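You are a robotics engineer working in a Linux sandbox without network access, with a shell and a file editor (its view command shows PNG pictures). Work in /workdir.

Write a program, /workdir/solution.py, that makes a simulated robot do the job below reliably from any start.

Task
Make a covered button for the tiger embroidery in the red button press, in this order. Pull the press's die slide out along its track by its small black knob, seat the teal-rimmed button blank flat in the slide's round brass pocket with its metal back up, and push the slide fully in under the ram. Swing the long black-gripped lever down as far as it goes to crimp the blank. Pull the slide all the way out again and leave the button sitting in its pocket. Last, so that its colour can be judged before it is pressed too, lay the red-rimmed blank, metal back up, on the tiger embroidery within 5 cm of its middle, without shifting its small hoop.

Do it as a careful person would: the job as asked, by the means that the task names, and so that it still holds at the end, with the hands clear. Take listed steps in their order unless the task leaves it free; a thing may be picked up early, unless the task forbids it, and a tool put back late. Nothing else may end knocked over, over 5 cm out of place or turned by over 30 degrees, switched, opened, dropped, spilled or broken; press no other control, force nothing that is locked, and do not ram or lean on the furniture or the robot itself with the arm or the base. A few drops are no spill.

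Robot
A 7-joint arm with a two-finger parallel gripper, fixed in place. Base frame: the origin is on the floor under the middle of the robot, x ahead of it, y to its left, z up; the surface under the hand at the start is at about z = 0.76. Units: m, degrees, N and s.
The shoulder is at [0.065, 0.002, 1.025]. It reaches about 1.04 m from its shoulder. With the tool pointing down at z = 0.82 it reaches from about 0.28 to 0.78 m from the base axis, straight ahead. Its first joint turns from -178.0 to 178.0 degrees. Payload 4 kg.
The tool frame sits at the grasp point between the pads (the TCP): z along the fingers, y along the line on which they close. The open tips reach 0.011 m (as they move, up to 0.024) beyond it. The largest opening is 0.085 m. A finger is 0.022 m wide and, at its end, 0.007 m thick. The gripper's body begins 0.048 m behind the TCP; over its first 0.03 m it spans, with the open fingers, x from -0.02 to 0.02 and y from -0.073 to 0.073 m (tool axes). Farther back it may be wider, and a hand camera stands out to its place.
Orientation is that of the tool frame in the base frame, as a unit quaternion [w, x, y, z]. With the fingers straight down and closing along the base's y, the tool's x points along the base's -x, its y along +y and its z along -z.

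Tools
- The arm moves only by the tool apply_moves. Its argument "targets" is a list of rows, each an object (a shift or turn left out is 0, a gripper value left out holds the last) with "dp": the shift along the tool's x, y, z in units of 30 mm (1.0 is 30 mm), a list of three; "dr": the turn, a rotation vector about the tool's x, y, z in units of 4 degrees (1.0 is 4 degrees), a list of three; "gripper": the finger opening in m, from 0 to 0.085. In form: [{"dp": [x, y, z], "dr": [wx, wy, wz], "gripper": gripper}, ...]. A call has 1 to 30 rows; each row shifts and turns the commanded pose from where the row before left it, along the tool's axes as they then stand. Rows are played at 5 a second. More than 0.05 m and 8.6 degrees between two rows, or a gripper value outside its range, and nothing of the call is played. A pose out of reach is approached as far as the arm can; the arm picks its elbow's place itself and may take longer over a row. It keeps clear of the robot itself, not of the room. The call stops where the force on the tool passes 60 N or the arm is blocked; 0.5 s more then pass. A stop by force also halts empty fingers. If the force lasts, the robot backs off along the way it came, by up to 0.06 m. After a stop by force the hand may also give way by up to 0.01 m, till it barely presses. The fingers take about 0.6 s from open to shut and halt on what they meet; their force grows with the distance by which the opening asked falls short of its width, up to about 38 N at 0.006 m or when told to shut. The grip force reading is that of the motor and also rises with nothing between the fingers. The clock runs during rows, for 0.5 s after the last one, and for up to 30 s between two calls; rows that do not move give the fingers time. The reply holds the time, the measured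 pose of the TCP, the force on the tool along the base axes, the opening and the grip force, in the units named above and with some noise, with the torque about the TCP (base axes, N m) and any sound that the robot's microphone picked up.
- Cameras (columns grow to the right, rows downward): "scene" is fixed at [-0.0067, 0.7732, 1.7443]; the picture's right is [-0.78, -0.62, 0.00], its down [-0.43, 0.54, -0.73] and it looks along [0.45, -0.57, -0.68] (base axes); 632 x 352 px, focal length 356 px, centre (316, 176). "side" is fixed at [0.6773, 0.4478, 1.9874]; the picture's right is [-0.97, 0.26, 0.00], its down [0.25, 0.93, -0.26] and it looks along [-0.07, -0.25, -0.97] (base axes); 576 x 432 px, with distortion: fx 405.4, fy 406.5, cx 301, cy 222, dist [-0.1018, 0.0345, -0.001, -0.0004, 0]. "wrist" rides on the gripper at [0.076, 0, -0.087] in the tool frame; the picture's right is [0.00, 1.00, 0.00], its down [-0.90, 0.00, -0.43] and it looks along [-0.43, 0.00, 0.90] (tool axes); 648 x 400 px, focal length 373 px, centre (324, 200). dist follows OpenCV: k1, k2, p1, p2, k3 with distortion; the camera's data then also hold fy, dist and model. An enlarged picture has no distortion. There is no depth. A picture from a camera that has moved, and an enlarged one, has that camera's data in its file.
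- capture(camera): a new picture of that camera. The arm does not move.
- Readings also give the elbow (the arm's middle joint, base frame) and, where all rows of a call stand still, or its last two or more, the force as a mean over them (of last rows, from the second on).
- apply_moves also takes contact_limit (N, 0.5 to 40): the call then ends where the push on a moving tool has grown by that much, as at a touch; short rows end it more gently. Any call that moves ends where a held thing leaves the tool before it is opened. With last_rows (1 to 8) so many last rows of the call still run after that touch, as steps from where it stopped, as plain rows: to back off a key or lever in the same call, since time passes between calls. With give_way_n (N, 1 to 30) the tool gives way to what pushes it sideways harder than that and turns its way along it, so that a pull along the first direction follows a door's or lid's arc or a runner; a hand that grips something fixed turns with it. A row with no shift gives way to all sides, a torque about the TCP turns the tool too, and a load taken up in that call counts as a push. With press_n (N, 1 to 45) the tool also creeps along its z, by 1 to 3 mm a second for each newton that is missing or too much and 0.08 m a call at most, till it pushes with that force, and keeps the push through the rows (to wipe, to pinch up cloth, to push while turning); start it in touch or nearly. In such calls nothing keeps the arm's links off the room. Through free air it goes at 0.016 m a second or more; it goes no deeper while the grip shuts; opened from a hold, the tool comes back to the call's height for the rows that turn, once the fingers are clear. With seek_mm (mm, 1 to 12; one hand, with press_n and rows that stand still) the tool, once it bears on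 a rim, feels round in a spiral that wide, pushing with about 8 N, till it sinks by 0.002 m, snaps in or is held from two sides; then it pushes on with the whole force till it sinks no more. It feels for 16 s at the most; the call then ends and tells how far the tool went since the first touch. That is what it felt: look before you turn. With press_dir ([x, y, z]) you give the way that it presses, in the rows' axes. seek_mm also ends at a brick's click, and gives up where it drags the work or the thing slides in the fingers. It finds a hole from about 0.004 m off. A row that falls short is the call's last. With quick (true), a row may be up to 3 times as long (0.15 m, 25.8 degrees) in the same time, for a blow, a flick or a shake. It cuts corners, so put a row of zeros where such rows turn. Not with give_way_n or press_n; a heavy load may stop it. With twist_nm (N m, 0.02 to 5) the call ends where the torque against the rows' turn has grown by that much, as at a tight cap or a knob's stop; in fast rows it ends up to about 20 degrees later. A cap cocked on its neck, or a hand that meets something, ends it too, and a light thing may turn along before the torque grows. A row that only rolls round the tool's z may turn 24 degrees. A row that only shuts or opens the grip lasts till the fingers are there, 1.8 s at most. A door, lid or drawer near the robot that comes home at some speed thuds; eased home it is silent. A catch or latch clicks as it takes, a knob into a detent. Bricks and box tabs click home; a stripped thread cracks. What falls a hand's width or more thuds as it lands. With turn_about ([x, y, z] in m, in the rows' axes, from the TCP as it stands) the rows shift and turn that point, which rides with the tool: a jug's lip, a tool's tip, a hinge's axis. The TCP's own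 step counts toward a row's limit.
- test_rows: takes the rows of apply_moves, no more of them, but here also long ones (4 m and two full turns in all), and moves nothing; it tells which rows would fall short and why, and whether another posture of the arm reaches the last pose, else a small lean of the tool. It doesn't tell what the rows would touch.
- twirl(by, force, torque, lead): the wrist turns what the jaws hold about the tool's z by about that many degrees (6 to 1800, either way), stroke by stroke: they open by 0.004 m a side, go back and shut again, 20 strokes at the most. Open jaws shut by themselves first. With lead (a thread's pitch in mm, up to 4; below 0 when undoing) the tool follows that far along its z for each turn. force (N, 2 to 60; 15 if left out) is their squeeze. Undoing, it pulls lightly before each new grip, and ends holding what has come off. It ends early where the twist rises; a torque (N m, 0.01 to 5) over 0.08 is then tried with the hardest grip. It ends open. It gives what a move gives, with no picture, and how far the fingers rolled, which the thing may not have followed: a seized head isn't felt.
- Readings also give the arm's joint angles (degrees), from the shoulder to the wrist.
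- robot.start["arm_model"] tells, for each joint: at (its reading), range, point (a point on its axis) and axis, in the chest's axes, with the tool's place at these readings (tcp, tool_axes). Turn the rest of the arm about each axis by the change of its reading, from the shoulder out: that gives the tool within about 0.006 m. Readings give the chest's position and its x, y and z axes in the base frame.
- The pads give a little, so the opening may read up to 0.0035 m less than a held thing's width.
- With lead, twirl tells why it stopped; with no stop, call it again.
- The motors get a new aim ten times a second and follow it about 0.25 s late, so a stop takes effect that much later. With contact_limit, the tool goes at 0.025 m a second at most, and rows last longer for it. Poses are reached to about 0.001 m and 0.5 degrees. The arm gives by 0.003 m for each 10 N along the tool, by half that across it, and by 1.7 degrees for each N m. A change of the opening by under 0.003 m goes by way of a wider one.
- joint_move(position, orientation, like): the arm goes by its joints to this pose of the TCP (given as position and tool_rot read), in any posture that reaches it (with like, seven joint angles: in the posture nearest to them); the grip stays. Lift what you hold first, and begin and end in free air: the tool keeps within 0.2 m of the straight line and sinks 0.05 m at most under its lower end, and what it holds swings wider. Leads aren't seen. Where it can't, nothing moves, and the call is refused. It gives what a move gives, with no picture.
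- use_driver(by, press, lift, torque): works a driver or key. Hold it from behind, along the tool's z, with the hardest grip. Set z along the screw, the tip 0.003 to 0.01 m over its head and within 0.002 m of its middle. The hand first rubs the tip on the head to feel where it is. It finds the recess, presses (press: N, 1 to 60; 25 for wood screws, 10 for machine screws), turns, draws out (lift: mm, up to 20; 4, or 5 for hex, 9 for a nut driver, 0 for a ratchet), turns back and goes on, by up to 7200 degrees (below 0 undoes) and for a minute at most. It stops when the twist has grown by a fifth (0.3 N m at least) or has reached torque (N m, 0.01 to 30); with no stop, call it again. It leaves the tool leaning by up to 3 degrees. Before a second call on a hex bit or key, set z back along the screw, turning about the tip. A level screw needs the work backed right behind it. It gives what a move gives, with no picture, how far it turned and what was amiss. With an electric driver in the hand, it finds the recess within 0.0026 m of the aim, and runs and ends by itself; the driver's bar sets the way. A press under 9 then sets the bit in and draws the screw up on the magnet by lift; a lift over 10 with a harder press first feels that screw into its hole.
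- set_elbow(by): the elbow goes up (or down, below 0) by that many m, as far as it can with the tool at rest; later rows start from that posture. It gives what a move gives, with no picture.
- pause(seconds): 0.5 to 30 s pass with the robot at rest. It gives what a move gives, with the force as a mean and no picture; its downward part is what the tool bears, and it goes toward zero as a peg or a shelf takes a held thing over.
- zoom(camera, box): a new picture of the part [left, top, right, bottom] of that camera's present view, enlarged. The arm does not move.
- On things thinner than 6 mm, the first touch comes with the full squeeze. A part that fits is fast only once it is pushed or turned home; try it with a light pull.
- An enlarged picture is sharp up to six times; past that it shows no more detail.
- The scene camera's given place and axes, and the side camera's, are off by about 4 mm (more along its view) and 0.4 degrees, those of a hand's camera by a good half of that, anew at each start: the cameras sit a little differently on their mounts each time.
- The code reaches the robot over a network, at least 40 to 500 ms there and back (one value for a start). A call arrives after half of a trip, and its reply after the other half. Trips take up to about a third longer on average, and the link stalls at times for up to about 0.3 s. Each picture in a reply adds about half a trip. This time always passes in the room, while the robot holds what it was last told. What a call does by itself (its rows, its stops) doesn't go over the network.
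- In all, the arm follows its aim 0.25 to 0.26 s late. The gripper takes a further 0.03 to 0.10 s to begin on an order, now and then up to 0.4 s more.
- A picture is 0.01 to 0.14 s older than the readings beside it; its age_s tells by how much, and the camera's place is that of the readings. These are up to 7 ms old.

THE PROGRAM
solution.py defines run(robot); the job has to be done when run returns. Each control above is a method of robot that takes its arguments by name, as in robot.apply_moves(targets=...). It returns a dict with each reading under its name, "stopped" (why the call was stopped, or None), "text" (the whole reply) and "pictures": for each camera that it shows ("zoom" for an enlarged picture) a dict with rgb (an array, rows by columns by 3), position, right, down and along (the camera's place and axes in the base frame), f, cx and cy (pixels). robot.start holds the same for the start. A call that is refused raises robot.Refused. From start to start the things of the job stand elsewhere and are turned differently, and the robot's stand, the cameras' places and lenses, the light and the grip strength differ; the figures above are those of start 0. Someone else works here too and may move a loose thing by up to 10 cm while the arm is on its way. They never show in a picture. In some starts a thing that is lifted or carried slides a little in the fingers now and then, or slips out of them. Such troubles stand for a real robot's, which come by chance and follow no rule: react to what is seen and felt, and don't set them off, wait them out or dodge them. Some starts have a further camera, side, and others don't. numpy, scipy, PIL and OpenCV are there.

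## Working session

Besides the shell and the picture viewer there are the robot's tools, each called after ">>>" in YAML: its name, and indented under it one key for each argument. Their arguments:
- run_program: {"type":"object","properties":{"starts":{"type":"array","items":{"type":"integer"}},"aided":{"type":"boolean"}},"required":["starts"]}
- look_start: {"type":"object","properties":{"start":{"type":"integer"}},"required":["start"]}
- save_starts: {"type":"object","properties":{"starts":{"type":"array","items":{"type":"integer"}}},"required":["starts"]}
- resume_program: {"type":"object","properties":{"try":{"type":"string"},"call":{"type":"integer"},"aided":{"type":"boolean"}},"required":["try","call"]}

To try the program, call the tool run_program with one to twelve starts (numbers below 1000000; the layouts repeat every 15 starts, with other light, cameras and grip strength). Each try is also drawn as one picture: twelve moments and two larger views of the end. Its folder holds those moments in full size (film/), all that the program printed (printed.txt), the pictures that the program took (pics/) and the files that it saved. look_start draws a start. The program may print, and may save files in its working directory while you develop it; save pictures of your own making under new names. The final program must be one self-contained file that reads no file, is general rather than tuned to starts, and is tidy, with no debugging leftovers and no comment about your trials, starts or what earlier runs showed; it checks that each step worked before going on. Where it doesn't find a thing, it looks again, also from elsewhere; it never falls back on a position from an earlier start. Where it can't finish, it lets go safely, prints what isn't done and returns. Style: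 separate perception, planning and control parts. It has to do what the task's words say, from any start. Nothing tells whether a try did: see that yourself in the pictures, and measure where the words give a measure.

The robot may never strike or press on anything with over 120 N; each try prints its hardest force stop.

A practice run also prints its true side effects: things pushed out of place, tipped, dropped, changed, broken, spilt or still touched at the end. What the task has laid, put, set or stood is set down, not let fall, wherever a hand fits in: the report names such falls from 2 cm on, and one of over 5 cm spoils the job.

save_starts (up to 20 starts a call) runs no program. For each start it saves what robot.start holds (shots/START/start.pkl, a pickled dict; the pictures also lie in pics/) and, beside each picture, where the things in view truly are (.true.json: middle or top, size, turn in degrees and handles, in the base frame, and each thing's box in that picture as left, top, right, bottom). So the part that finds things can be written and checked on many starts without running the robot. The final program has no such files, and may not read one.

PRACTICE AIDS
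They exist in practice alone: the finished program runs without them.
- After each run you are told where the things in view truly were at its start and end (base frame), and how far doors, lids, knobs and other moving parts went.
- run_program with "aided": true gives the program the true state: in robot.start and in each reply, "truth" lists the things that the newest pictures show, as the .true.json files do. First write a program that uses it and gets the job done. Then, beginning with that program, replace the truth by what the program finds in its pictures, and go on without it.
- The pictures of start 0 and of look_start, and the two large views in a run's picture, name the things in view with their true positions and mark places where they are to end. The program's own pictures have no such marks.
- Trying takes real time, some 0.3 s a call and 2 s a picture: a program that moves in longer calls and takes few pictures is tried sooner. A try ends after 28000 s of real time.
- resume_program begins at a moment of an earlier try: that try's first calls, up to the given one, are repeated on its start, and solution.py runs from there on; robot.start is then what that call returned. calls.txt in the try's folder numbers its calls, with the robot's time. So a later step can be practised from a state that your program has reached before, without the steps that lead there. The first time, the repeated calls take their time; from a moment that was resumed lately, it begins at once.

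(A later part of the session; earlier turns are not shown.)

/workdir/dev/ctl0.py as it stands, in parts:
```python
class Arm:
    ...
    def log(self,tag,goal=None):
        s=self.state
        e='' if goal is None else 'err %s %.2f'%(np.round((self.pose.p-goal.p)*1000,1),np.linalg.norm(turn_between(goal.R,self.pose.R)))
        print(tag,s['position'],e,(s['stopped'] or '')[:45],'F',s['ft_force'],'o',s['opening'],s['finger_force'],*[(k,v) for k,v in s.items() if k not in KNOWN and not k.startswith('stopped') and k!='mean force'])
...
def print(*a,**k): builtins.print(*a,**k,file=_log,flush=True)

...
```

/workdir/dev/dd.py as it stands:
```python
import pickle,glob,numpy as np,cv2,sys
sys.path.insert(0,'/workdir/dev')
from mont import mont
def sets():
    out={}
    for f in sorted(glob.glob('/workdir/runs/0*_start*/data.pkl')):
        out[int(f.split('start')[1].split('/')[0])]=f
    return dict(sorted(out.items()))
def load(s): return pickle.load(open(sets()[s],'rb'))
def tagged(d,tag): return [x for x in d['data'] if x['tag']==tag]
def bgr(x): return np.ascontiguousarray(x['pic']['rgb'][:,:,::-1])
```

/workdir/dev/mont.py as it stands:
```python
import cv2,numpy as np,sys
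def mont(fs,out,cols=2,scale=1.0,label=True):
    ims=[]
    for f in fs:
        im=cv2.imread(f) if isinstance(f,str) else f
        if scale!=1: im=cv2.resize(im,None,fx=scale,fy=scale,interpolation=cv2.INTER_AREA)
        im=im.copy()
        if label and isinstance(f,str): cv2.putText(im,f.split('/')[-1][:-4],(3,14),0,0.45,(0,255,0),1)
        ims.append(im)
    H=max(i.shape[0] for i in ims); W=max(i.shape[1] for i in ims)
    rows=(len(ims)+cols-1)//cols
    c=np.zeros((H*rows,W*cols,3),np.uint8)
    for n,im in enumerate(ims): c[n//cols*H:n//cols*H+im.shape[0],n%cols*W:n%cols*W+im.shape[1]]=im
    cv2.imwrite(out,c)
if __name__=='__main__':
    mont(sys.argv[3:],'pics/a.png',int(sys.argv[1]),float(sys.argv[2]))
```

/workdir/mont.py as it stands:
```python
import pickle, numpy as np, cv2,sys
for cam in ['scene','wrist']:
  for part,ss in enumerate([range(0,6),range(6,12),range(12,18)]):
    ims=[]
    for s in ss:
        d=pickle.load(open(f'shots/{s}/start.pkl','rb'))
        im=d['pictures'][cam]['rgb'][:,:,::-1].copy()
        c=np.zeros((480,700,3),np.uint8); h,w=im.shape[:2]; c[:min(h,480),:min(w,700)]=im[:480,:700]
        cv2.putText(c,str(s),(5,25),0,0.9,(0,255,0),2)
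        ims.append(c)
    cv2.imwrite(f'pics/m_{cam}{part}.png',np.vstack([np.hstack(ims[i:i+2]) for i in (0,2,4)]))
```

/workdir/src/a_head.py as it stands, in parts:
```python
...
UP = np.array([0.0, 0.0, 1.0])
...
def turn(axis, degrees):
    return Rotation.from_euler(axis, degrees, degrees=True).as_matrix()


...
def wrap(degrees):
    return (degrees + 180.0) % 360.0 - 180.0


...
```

View /workdir/pics/a.png

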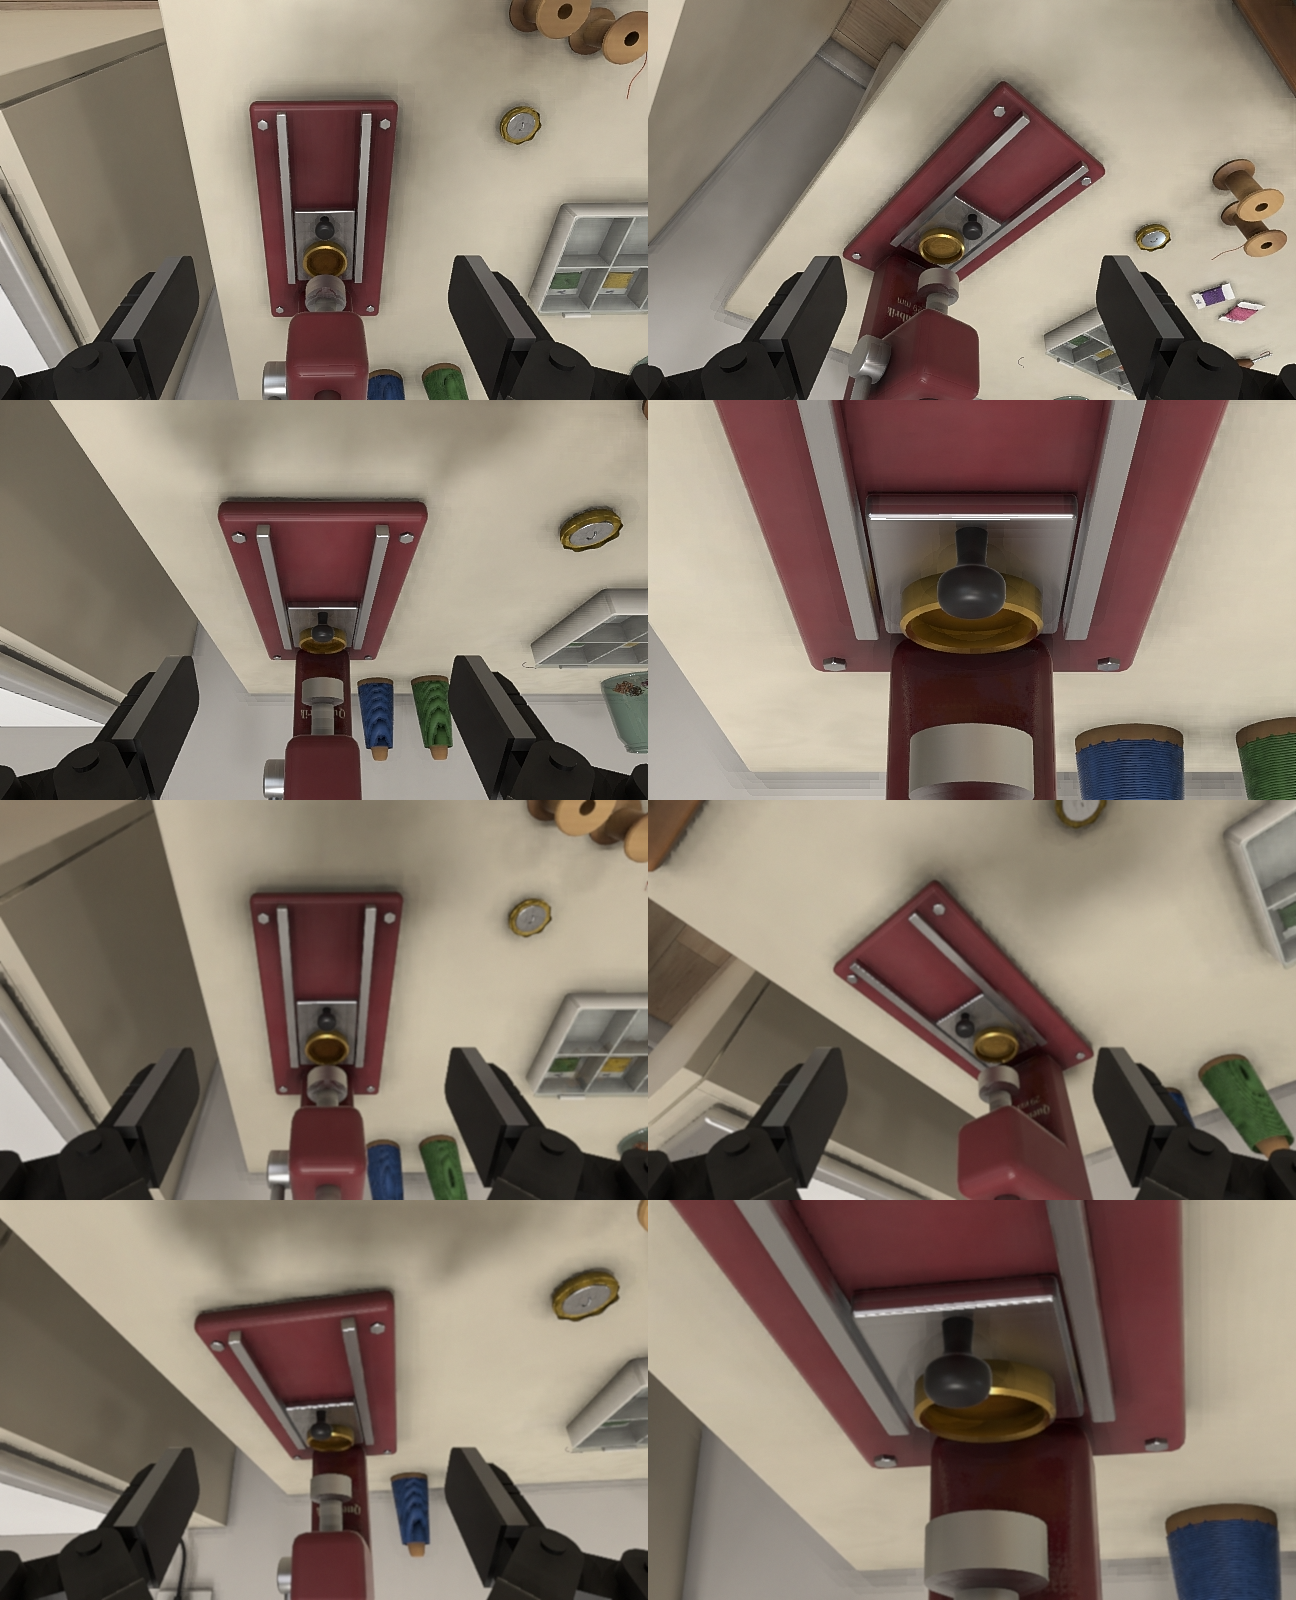

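```bash
cd /workdir && python3 - <<'E'
import sys; sys.path.insert(0,'dev')
from dd import *
ims=[]
for s in sets():
    d=load(s)
    for x in tagged(d,'overz')+tagged(d,'hoverz'):
        im=bgr(x)
        if x['tag']=='overz': im=im[100:300,224:424]
        else: im=cv2.resize(im[0:400,124:524],(200,200),interpolation=cv2.INTER_AREA)
        im=im.copy(); cv2.putText(im,str(s),(3,14),0,0.45,(0,255,0),1); ims.append(im)
mont(ims,'pics/a.png',8,1.0)
E
```

```text
(no output)
```

View /workdir/pics/a.png

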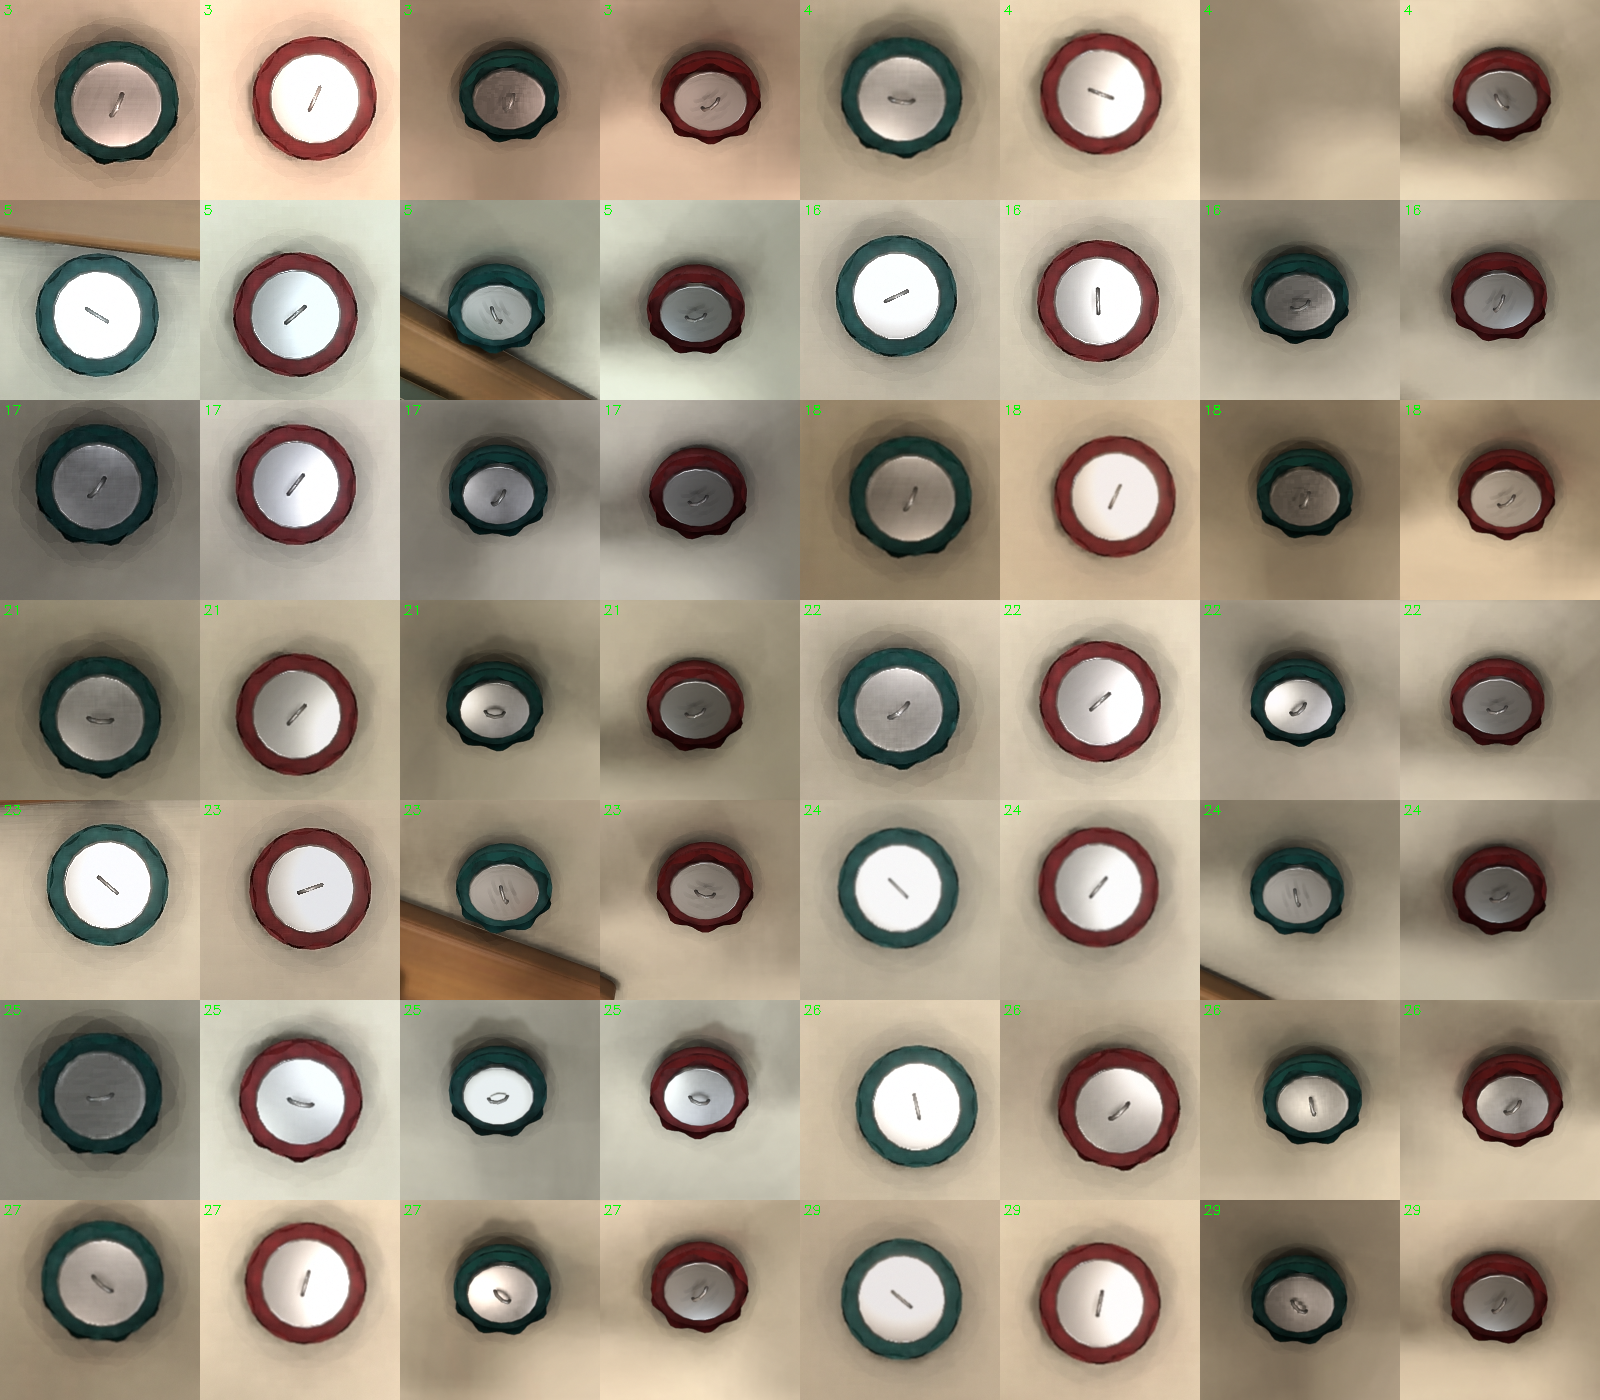

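```bash
cd /workdir && python3 - <<'E'
import sys; sys.path.insert(0,'dev')
from dd import *
ims=[]
for s in sets():
    d=load(s)
    for x in tagged(d,'hoop'):
        im=bgr(x)[20:320,174:474].copy(); cv2.putText(im,str(s),(3,14),0,0.45,(0,255,0),1); ims.append(im)
mont(ims,'pics/a.png',5,1.0)
p=d['data'][7]['pic']; print({k:v for k,v in p.items() if k!='rgb'})
p=d['data'][6]['pic']; print({k:v for k,v in p.items() if k!='rgb'}, d['data'][6]['pose'])
E
ls runs/007_start0/pics | grep png; python3 dev/mont.py 2 1 runs/007_start0/pics/0{30,37,44,47,50}_*.png runs/007_start0/pics/113_*.png; cp pics/a.png pics/b.png; python3 - <<'E'
import sys; sys.path.insert(0,'/workdir/dev')
from dd import *
ims=[]
for s in sets():
    d=load(s)
    for x in tagged(d,'hoop'):
        im=bgr(x)[20:320,174:474].copy(); cv2.putText(im,str(s),(3,14),0,0.45,(0,255,0),1); ims.append(im)
mont(ims,'/workdir/pics/a.png',5,1.0)
E
```

```text
{'position': array([ 0.3116, -0.5091,  0.8968]), 'right': array([ 0.7057,  0.7085, -0.0023]), 'down': array([ 0.3362, -0.3319,  0.8813]), 'along': array([ 0.6238, -0.6228, -0.4724]), 'f': 1112.7, 'cx': 324.0, 'cy': 83.6, 'age_s': 0.023}
{'position': array([ 0.3115, -0.509 ,  0.8966]), 'right': array([ 0.7057,  0.7085, -0.0023]), 'down': array([ 0.3362, -0.3319,  0.8813]), 'along': array([ 0.6237, -0.6228, -0.4724]), 'f': 372.8, 'cx': 324.0, 'cy': 200.0, 'age_s': 0.018} (array([ 0.3912, -0.5893,  0.8706]), array([[-0.57147631,  0.70671648,  0.41709308],
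       [ 0.56887681,  0.70749293, -0.41932437],
       [-0.59143385, -0.00235936, -0.80635007]]))
000_scene.png
000_side.png
000_wrist.png
018_wrist.png
030_zoom.png
036_wrist.png
037_zoom.png
044_zoom.png
047_zoom.png
048_wrist.png
050_zoom.png
065_wrist.png
070_wrist.png
077_wrist.png
085_wrist.png
088_wrist.png
090_wrist.png
091_zoom.png
097_wrist.png
112_wrist.png
113_zoom.png
```

View /workdir/pics/a.png

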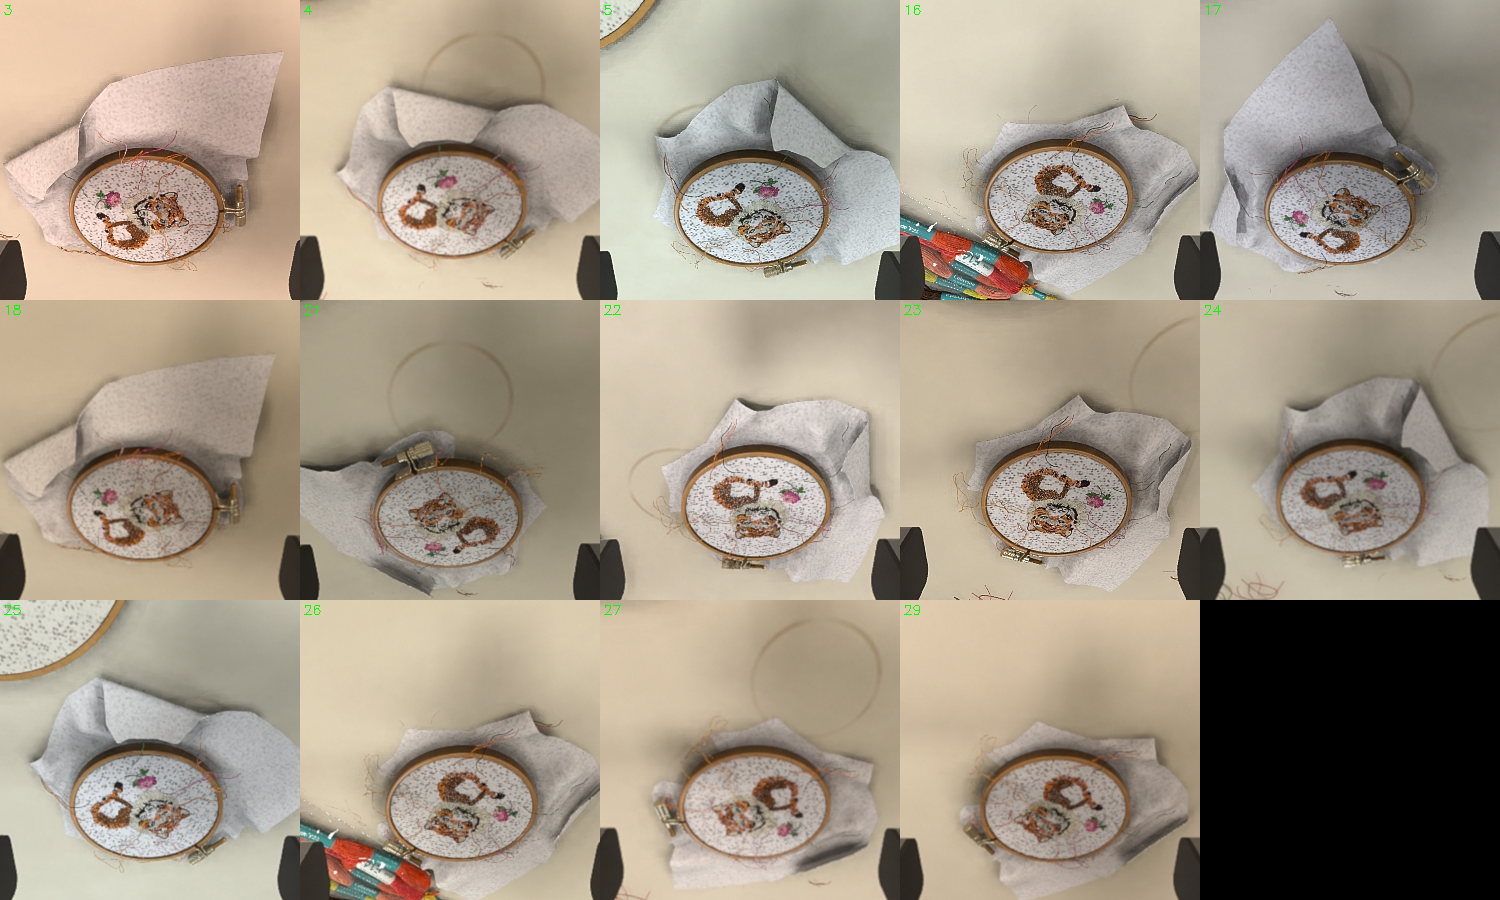

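View /workdir/pics/b.png

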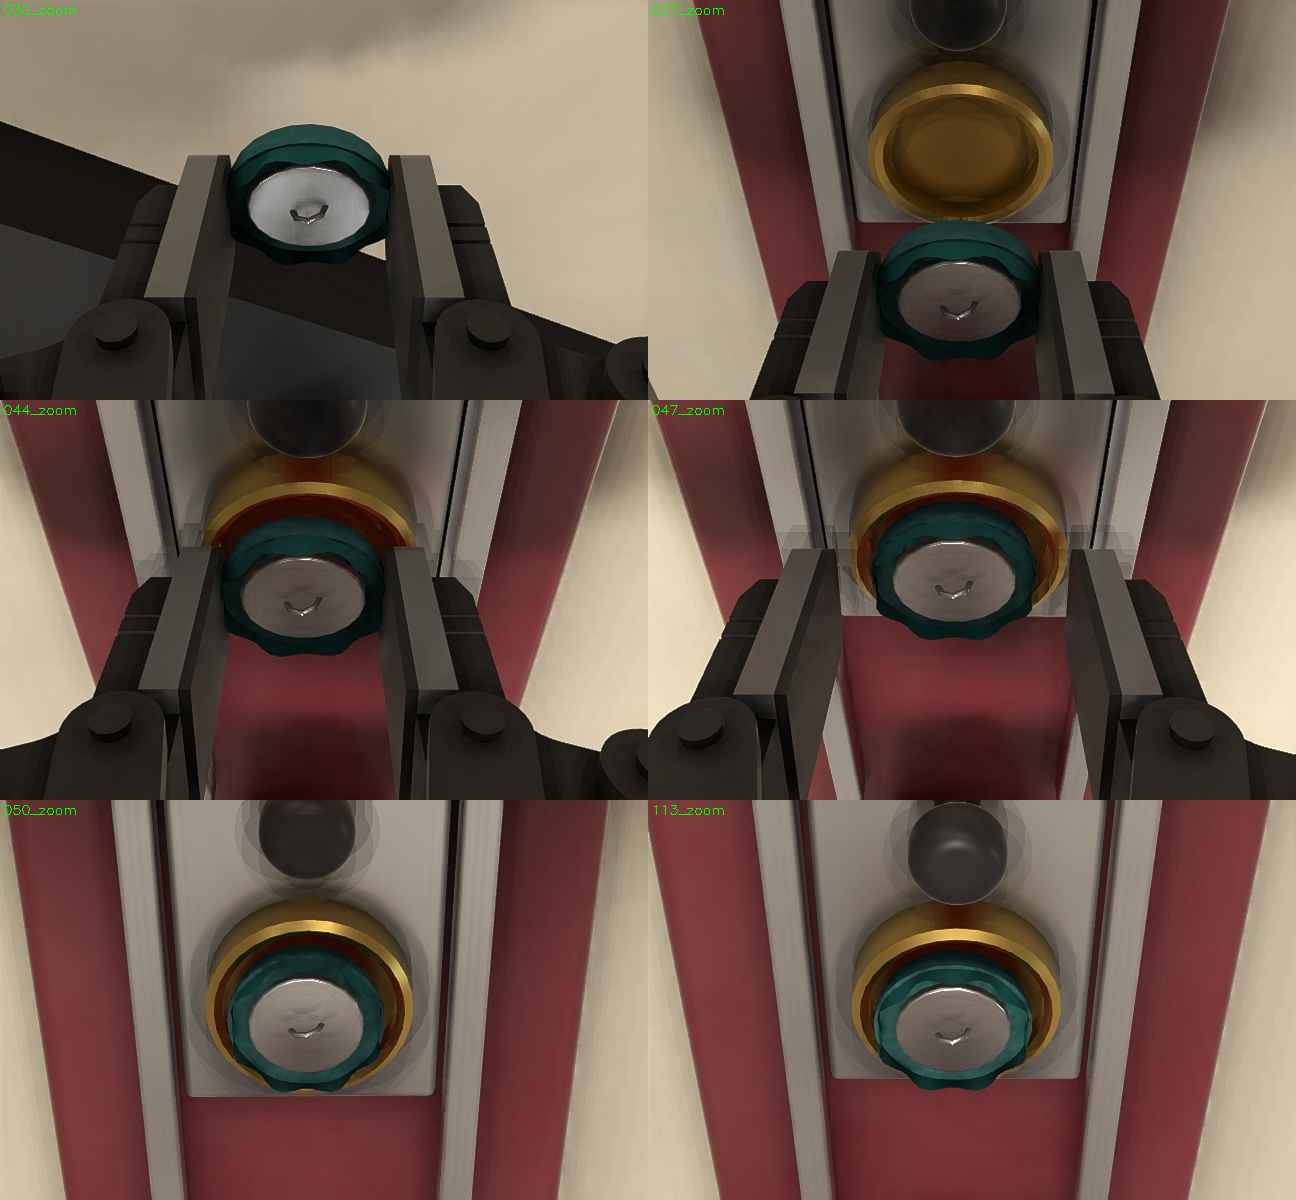

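```bash
cd /workdir && cat > dev/p0.py <<'E'
exec(open('/workdir/src/a_head.py').read())
TABLE_Z=0.76
class Camera(namedtuple("Camera", "position axes f centre")):
    def project(self, points):
        local = (points - self.position) @ self.axes
        return self.centre + self.f * local[..., :2] / local[..., 2:]
    def rays(self, pixels):
        flat = (np.asarray(pixels, float) - self.centre) / self.f
        return np.concatenate([flat, np.ones_like(flat[..., :1])], -1) @ self.axes.T
    def hit(self, pixels, point, normal=UP):
        rays = self.rays(pixels)
        return self.position + rays * ((point - self.position) @ normal / (rays @ normal))[..., None]
    def remounted(self, mount):
        return self._replace(position=self.position + self.axes @ mount[:3],
                             axes=self.axes @ Rotation.from_rotvec(mount[3:], degrees=True).as_matrix())
class View:
    def __init__(self, picture, mount=np.zeros(6)):
        axes = Rotation.from_matrix(np.array([picture["right"], picture["down"], picture["along"]]).T).as_matrix()
        self.nominal = Camera(np.array(picture["position"]), axes, picture["f"], np.array([picture["cx"], picture["cy"]]) - 0.5)
        self.camera = self.nominal.remounted(mount)
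        self.rgb = picture["rgb"].astype(np.float32)
        r, g, b = np.moveaxis(np.log(self.rgb + 8.0), 2, 0)
        self.tint = {"teal": g - r, "red": r - g - np.maximum(g - b, 0.0), "brass": g - b}
        self.light = np.log(self.rgb.mean(2) + 8.0)
    def sample(self, image, points):
        pixels = self.camera.project(points).astype(np.float32)
        return cv2.remap(image, pixels[..., 0], pixels[..., 1], cv2.INTER_LINEAR, borderMode=cv2.BORDER_REPLICATE)
def grid(centre, half, step):
    ticks = np.arange(-round(half / step), round(half / step) + 1) * step
    return centre + np.stack([*np.meshgrid(ticks, ticks, indexing="ij"), np.zeros((len(ticks),) * 2)], -1)
E
python3 - <<'E'
import sys; sys.path.insert(0,'/workdir/dev')
from dd import *
from p0 import *
ims=[]
for s in (3,17,24,25):
    d=load(s)
    die=[t for t in d['things'] if t['name']=='press die'][0]; O=np.array(die['top'])-[0,0,0.024]; h=die['yaw']+90
    for x in tagged(d,'press')[:2]:
        v=View(x['pic'])
        G=grid(np.array([-0.025,0,0.0165]),0.125,0.0005)[:,120:-120]@turn('z',h).T+O
        ims.append(np.ascontiguousarray(v.sample(v.rgb,G).astype(np.uint8)[:,:,::-1]))
        ims.append(cv2.cvtColor(np.clip(v.sample(v.tint['red'],G)*200+40,0,255).astype(np.uint8),cv2.COLOR_GRAY2BGR))
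mont(ims,'/workdir/pics/a.png',6,1.0)
E
```

```text
(no output)
```

View /workdir/pics/a.png

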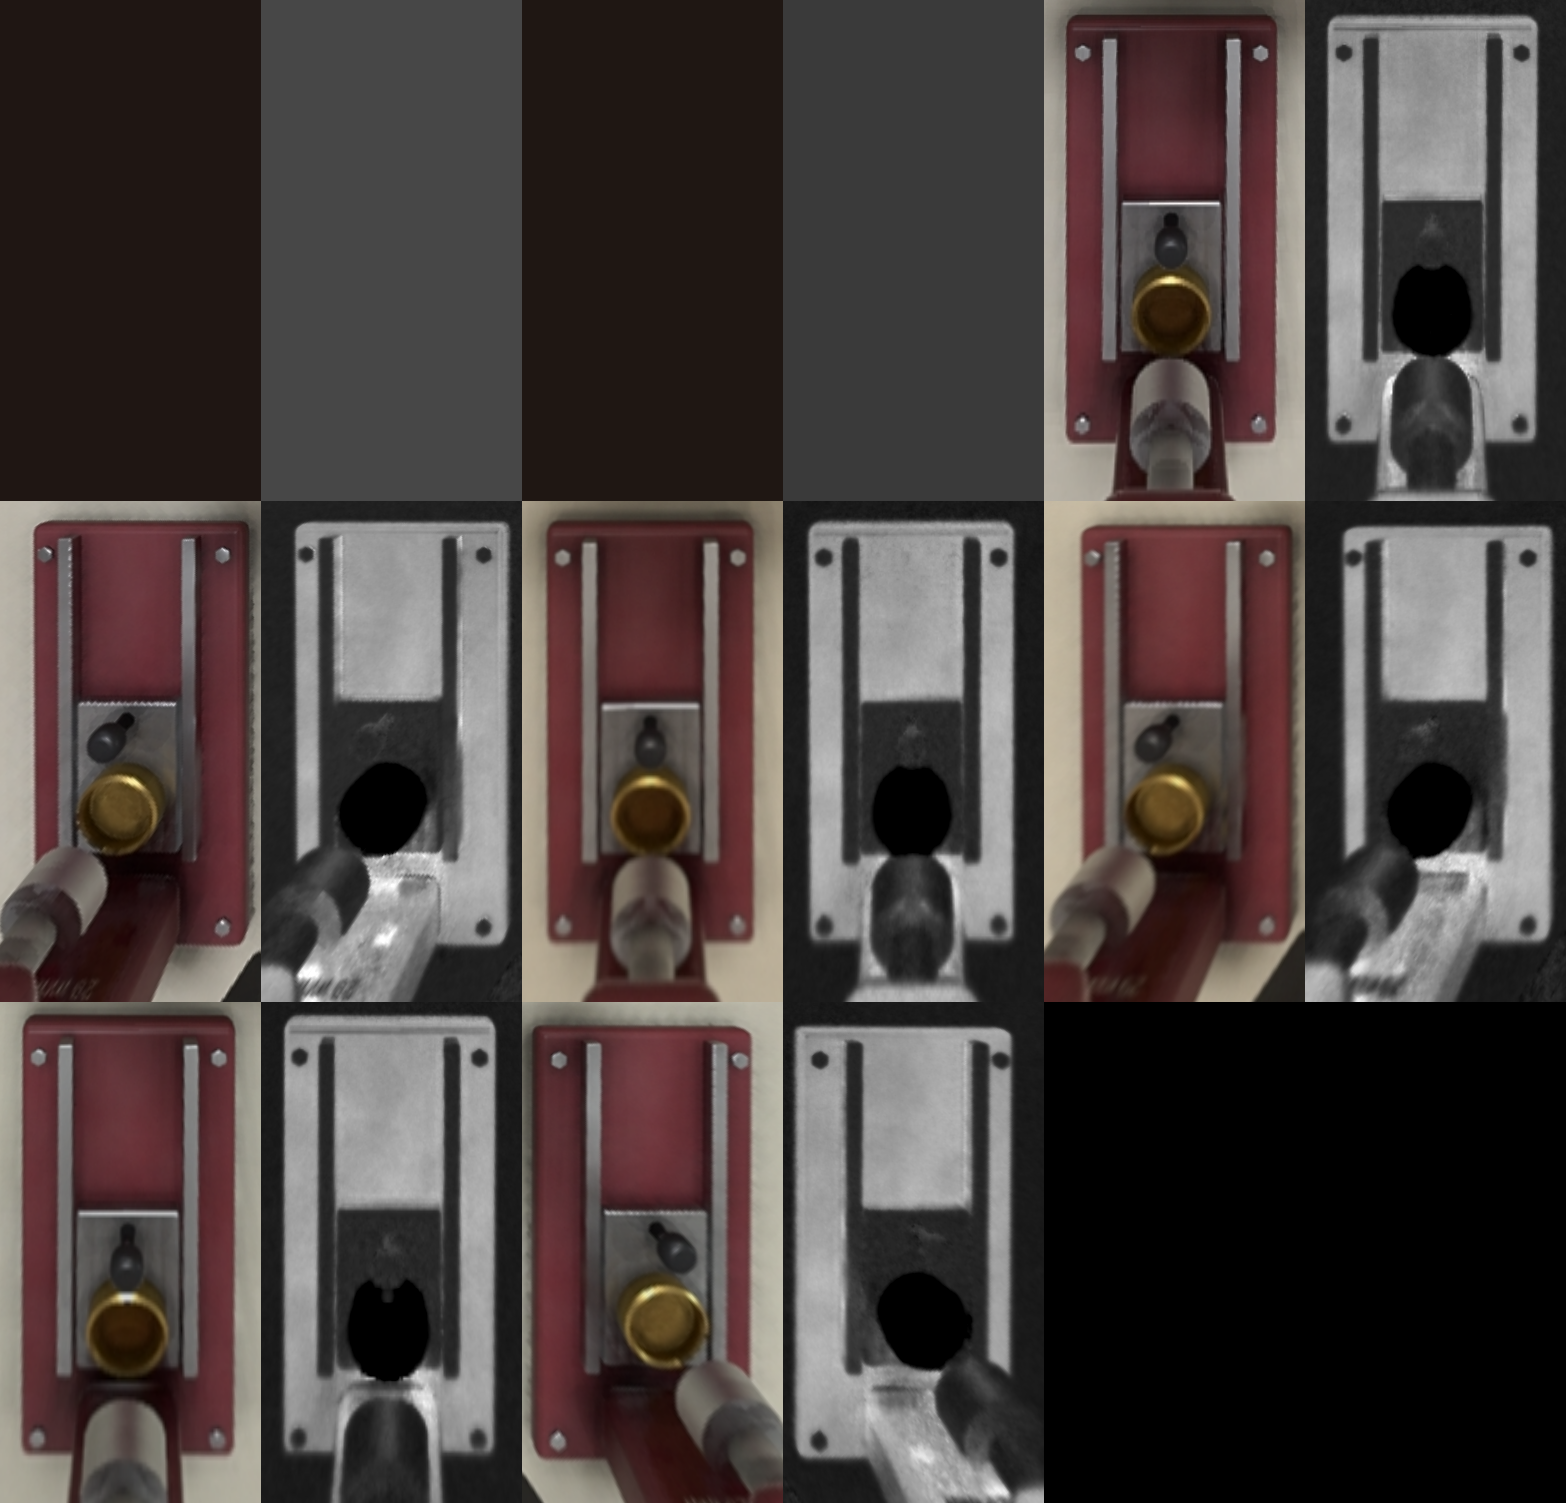

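```bash
cd /workdir && cat >> dev/p0.py <<'E'

class Press(namedtuple("Press", "origin heading")):
    def at(self, x, y=0.0, z=0.0):
        return self.origin + turn("z", self.heading) @ [x, y, z]
    def place(self, local):
        return self.origin + local @ turn("z", self.heading).T
BOLTS=np.array([[-0.117,-0.045,0.0165],[-0.117,0.045,0.0165],[0.071,-0.045,0.0165],[0.071,0.045,0.0165]])
PLATE_TOP=0.014
def plate_pattern(heading, step):
    x, y, _ = np.moveaxis(grid(np.zeros(3), 0.16, step) @ turn("z", heading), 2, 0)
    y = np.abs(y)
    plate = (x > -0.130) & (x < 0.030) & (y < 0.055)
    rails = plate & (x > -0.123) & (np.abs(y - 0.031) < 0.0035)
    slide = plate & (x > -0.048) & (y < 0.0275)
    border = (x > -0.145) & (x < 0.030) & (y < 0.070) & ~plate
    red = plate & ~rails & ~slide
    return (red / red.sum() - sum(part / part.sum() for part in (rails, slide, border)) / 3).astype(np.float32)
def match_press(view, near, reach, headings, step):
    points = grid(np.array([*near[:2], TABLE_Z + PLATE_TOP + 0.003]), reach + 0.16, step)
    red = np.clip(view.sample(view.tint["red"], points), 0.1, 0.6) * view.shows(points)
    best = (-1.0, None)
    for heading in headings:
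        pattern = plate_pattern(heading, step)
        scores = cv2.matchTemplate(red.astype(np.float32), pattern, cv2.TM_CCORR) / 0.5
        spot = np.unravel_index(scores.argmax(), scores.shape)
        if scores[spot] > best[0]:
            best = (scores[spot], Press(np.array([*points[tuple(np.add(spot, len(pattern) // 2))][:2], TABLE_Z]), heading))
    return best
def shows(self, points):
    pixels = self.camera.project(points)
    ahead = (points - self.camera.position) @ self.camera.axes[:, 2] > 0
    return ahead & ((pixels >= 0) & (pixels <= np.array(self.rgb.shape[1::-1]) - 1)).all(-1)
View.shows=shows
def spot_press(view):
    red = (view.tint["red"] > 0.35).astype(np.uint8)
    count, _, stats, middles = cv2.connectedComponentsWithStats(cv2.morphologyEx(red, cv2.MORPH_CLOSE, np.ones((5, 5))))
    if count < 2: return (-1,None)
    largest = 1 + stats[1:, cv2.CC_STAT_AREA].argmax()
    near = view.camera.hit(middles[largest], (TABLE_Z + 0.03) * UP)
    return match_press(view, near, 0.14, np.arange(-180, 180, 4), 0.003)
def find_bolts(view, press):
    found = []
    radius = np.linalg.norm(grid(np.zeros(3), 0.007, 0.0005), axis=2)
    head, collar = radius < 0.003, (radius > 0.005) & (radius < 0.007)
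    pattern = (collar / collar.sum() - head / head.sum()).astype(np.float32)
    for number, bolt in enumerate(press.place(BOLTS)):
        points = grid(bolt, 0.013, 0.0005)
        if not view.shows(points).all(): continue
        red = np.clip(view.sample(view.tint["red"], points),0,None)
        scores = cv2.matchTemplate(red, pattern, cv2.TM_CCORR)
        i, j = np.unravel_index(scores.argmax(), scores.shape)
        window = np.s_[i:i + len(radius), j:j + len(radius)]
        red = red[window]
        plate, metal = np.median(red[collar]), np.median(red[head])
        if plate - metal < 0.3 or np.percentile(red[collar],25)<(plate+metal)/2: continue
        weight = np.clip(((plate - red) / (plate - metal) - 0.3) / 0.4, 0, 1) * (radius < 0.0053)
        found.append((number, view.camera.project(np.tensordot(weight, points[window], 2) / weight.sum()),plate-metal,weight.sum()*0.25))
    return found
E
cat > dev/t7.py <<'E'
import sys,time; sys.path.insert(0,'/workdir/dev')
from dd import *
from p0 import *
out={}
for s in sets():
    d=load(s)
    die=[t for t in d['things'] if t['name']=='press die'][0]; O=np.array(die['top'])-[0,0,0.024]; h=die['yaw']+90
    t0=time.time(); res=[spot_press(View(x['pic'])) for x in tagged(d,'survey')]
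    print(s,' | '.join('%.2f'%sc+(' %s %.0f'%(np.round((p.origin-O)[:2]*1000),wrap(p.heading-h)) if p else '') for sc,p in res),'%.1fs'%(time.time()-t0))
    p=max(res,key=lambda r:r[0])[1]
    obs=[]
    for x in tagged(d,'press'):
        v=View(x['pic']); sc,q=match_press(v,p.origin,0.02,p.heading+np.arange(-6,6.1,1),0.0015)
        b=find_bolts(v,q)
        print('    %.2f'%sc,np.round((q.origin-O)[:2]*1000),q.heading-h,[(n,round(float(c),2),round(float(a))) for n,_,c,a in b])
        obs.append((v.nominal._asdict(),[(n,px) for n,px,_,_ in b]))
    out[s]=(O,h,obs)
pickle.dump(out,open('/workdir/dev/bolts.pkl','wb'))
E
python3 dev/t7.py
```

```text
3 0.84 [-8.  3.] 1 | 0.73 [-8. -4.] 1 | 0.19 [411. 569.] -103 | 0.06 [-118.  838.] -103 0.8s
    0.00 [-27. -16.] -5.0 []
    0.00 [-27. -16.] -5.0 []
    0.75 [ 7. -4.] 0.0 [(0, 0.5, 41)]
4 0.17 [-72. 881.] 52 | 0.74 [-4.  1.] 0 | 0.75 [-4. -0.] 0 | -1.00 0.6s
    0.80 [-3. -0.] 0.0 [(0, 0.56, 62), (1, 0.56, 65), (2, 0.46, 62), (3, 0.49, 59)]
    0.74 [-7.  1.] 0.0 [(0, 0.55, 61), (2, 0.53, 61)]
    0.71 [ 0. -2.] -1.0 [(0, 0.63, 57), (1, 0.67, 60)]
5 -1.00 | 0.72 [-7.  2.] 0 | 0.71 [-10.   0.] 0 | 0.15 [-30. 732.] 96 0.5s
    0.70 [ 3. -3.] -1.0 [(0, 0.41, 52), (1, 0.48, 55), (2, 0.48, 54), (3, 0.52, 53)]
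    0.68 [-3. -6.] 1.0 [(0, 0.52, 56), (1, 0.48, 56), (3, 0.5, 54)]
    0.70 [11. -3.] 1.0 [(1, 0.58, 48), (3, 0.38, 55)]
16 0.10 [-87. -14.] 24 | 0.78 [-0.  3.] 0 | 0.73 [-7.  4.] 0 | 0.19 [-56. 872.] 40 0.7s
    0.82 [-6. -0.] 0.0 [(0, 0.53, 47), (1, 0.56, 49), (2, 0.54, 50), (3, 0.55, 49)]
    0.75 [-5.  1.] 0.0 [(0, 0.58, 49), (1, 0.53, 49), (2, 0.51, 50)]
    0.71 [-5. -0.] 0.0 [(0, 0.59, 50), (1, 0.64, 53)]
17 0.16 [-42. 730.] 108 | 0.75 [-4.  3.] 0 | 0.75 [-2. -1.] 0 | -1.00 0.5s
    0.78 [-5. -1.] 0.0 [(0, 0.5, 54), (1, 0.53, 54), (2, 0.46, 53), (3, 0.51, 55)]
    0.73 [-8.  0.] 1.0 [(0, 0.54, 45), (1, 0.49, 49), (3, 0.52, 51)]
    0.72 [-8. -3.] 0.0 [(0, 0.54, 49), (1, 0.62, 50)]
18 0.76 [-5. -3.] 1 | 0.72 [-6. -2.] 1 | 0.16 [409. 576.] -87 | -1.00 0.6s
    0.81 [-1.  1.] 0.0 [(0, 0.53, 63), (1, 0.56, 66), (2, 0.44, 61), (3, 0.51, 61)]
    0.69 [-4.  7.] 0.0 [(0, 0.65, 55), (2, 0.44, 62)]
    0.72 [-4.  4.] 0.0 [(0, 0.64, 57), (1, 0.67, 59)]
21 0.21 [-77. 855.] 44 | 0.76 [-9. -1.] 0 | 0.76 [-10.   3.] 0 | -1.00 0.6s
    0.78 [-1. -0.] 1.0 [(0, 0.61, 59), (1, 0.64, 58), (2, 0.4, 58), (3, 0.43, 54)]
    0.73 [-2.  4.] 1.0 [(0, 0.56, 59), (2, 0.5, 63)]
    0.70 [10. -2.] -1.0 [(0, 0.64, 48)]
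22 0.79 [-6.  6.] 1 | 0.75 [-3.  5.] 1 | 0.20 [570. 670.] 49 | -1.00 0.6s
    0.83 [-4.  3.] 0.0 [(0, 0.58, 54), (1, 0.61, 56), (2, 0.49, 57), (3, 0.53, 55)]
    0.69 [-1.  6.] 0.0 [(0, 0.63, 51), (2, 0.47, 60)]
    0.71 [ 2. -3.] 0.0 [(0, 0.61, 53), (1, 0.64, 53)]
23 0.17 [-121.  702.] -88 | 0.76 [-3. -1.] 0 | 0.83 [-6. -4.] 0 | 0.08 [-146.   40.] 20 0.8s
    0.80 [-12.   1.] 0.0 [(0, 0.65, 48), (1, 0.66, 48), (2, 0.47, 52), (3, 0.51, 48)]
    0.77 [-9.  1.] 0.0 [(0, 0.62, 49), (1, 0.59, 48), (2, 0.57, 49)]
    0.71 [-9.  1.] 0.0 [(0, 0.65, 49), (1, 0.68, 50)]
24 0.15 [-38. 735.] 100 | 0.73 [-3.  4.] 0 | 0.75 [-2. -1.] 0 | -1.00 0.6s
    0.78 [-10.  -1.] 0.0 [(0, 0.54, 61), (1, 0.57, 63), (2, 0.43, 61), (3, 0.47, 59)]
    0.75 [-7.  0.] 0.0 [(1, 0.55, 57), (3, 0.52, 60)]
    0.70 [-7. -1.] 0.0 [(0, 0.55, 56), (1, 0.65, 55)]
25 -1.00 | 0.71 [-1.  1.] 0 | 0.70 [-7. -1.] 0 | 0.17 [-72. 879.] 52 0.6s
    0.79 [-4. -0.] 1.0 [(0, 0.57, 56), (1, 0.59, 59), (2, 0.42, 58), (3, 0.45, 61)]
    0.72 [-7. -0.] -1.0 [(0, 0.54, 58), (2, 0.5, 60)]
    0.71 [-7. -2.] -1.0 [(0, 0.62, 56), (1, 0.55, 58)]
26 0.10 [-96. -12.] 24 | 0.76 [-11.  -2.] 0 | 0.74 [-7. -8.] 0 | 0.17 [-120.  697.] -88 0.8s
    0.81 [-2.  6.] 1.0 [(0, 0.63, 56), (1, 0.65, 59), (2, 0.42, 59), (3, 0.47, 58)]
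    0.73 [-8.  6.] -1.0 [(0, 0.6, 60), (2, 0.57, 59)]
    0.71 [7. 4.] -1.0 [(0, 0.42, 40)]
27 0.19 [-46. 875.] 40 | 0.73 [ 1. -1.] 0 | 0.74 [-1. -3.] 0 | -1.00 0.6s
    0.79 [-10.   1.] 0.0 [(0, 0.52, 58), (1, 0.54, 64), (2, 0.48, 62), (3, 0.5, 60)]
    0.75 [-10.  -2.] 0.0 [(0, 0.57, 63), (2, 0.49, 64)]
    0.70 [-10.  -0.] 0.0 [(0, 0.62, 56), (1, 0.65, 56)]
29 0.77 [-0.  3.] 1 | 0.74 [1. 4.] 1 | 0.19 [581. 654.] 41 | -1.00 0.6s
    0.82 [-0. -0.] 0.0 [(0, 0.54, 62), (1, 0.6, 64), (2, 0.43, 62), (3, 0.51, 60)]
    0.69 [-2.  7.] 0.0 [(0, 0.68, 55), (2, 0.47, 60)]
    0.73 [ 4. -5.] 0.0 [(0, 0.62, 58), (1, 0.66, 59)]
```

```bash
cd /workdir && cat >> dev/p0.py <<'E'
MOUNT_SPREAD=np.array([0.002,0.002,0.003,0.25,0.25,0.25])
def fit_press(press, sightings, bolts=None, zs=0.001, ps=0.4):
    bolts=BOLTS if bolts is None else bolts
    def unpack(x): return Press(x[:3], x[3]), x[4:] * MOUNT_SPREAD
    def misfit(x):
        press, mount = unpack(x)
        places = press.place(bolts)
        errors = [(camera.remounted(mount).project(places[number]) - pixel) / ps for camera, number, pixel in sightings]
        return np.concatenate([*errors, x[4:], [(x[2] - TABLE_Z) / zs]])
    fit = least_squares(misfit, np.r_[press.origin, press.heading, np.zeros(6)], x_scale=np.r_[[0.001] * 3, np.ones(7)], loss="soft_l1", f_scale=2)
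    return *unpack(fit.x), fit
E
cat > dev/t8.py <<'E'
import sys,time; sys.path.insert(0,'/workdir/dev')
from dd import *
from p0 import *
np.set_printoptions(suppress=True,precision=2,linewidth=200)
out={}
for s in sets():
    if s==3: continue
    d=load(s)
    die=[t for t in d['things'] if t['name']=='press die'][0]; O=np.array(die['top'])-[0,0,0.024]; h=die['yaw']+90
    p=Press(O,h); sights=[]; mount=np.zeros(6)
    for x in tagged(d,'press')+tagged(d,'slide'):
        v=View(x['pic'],mount)
        b=find_bolts(v,p); sights+=[(v.nominal,n,px) for n,px,_,_ in b]
        p,mount,fit=fit_press(p,sights)
    print(s,len(sights),(p.origin-O)*1000,'%.2f'%(p.heading-h),mount[:3]*1000,mount[3:],'rms px %.2f'%(np.sqrt(np.mean(fit.fun[:-7]**2))*0.4))
    out[s]=(O,h,[(tuple(c),n,px) for c,n,px in sights])
pickle.dump(out,open('/workdir/dev/bolts.pkl','wb'))
E
python3 dev/t8.py
```

```text
4 10 [-3.   -0.16 -0.7 ] -0.05 [-0.08  0.84 -1.03] [-0.03  0.02  0.16] rms px 0.36
5 12 [-2.25  0.03  0.29] -0.06 [ 1.84 -2.42  1.14] [ 0.11 -0.02 -0.02] rms px 0.29
16 11 [-2.66 -0.42 -0.57] -0.35 [ 1.06  0.49 -2.17] [ 0.05 -0.04  0.23] rms px 0.37
17 10 [-3.16 -0.71  0.8 ] -0.15 [ 1.28  2.8  -1.15] [-0.2  -0.07  0.02] rms px 0.26
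18 10 [-3.08  0.48  0.09] 0.02 [-1.73  1.62 -0.85] [ 0.11 -0.13 -0.16] rms px 0.22
21 9 [-3.83  1.51  0.47] 0.03 [ 3.24 -0.69 -0.82] [0.26 0.01 0.19] rms px 0.42
22 10 [-1.73  1.19 -0.1 ] 0.12 [-0.07  0.22 -4.21] [0.21 0.02 0.13] rms px 0.26
23 9 [-3.24  0.09 -0.13] 0.00 [-0.61  3.17 -2.49] [-0.02 -0.13 -0.08] rms px 0.28
24 8 [-2.23  0.05  0.31] 0.06 [ 1.09  3.57 -5.2 ] [-0.02 -0.03  0.01] rms px 0.26
25 10 [-2.82  0.15 -0.7 ] -0.15 [1.33 1.92 3.07] [ 0.18  0.03 -0.07] rms px 0.36
26 9 [-2.65  0.78 -0.39] -0.11 [-2.03  0.72  2.95] [ 0.37 -0.26  0.12] rms px 0.33
27 8 [-3.01 -0.36 -0.79] -0.24 [ 0.    2.76 -0.38] [-0.23 -0.14  0.11] rms px 0.31
29 10 [-1.2   2.31 -0.77] 0.02 [ 0.67  0.23 -2.36] [ 0.2  -0.03  0.24] rms px 0.33
```

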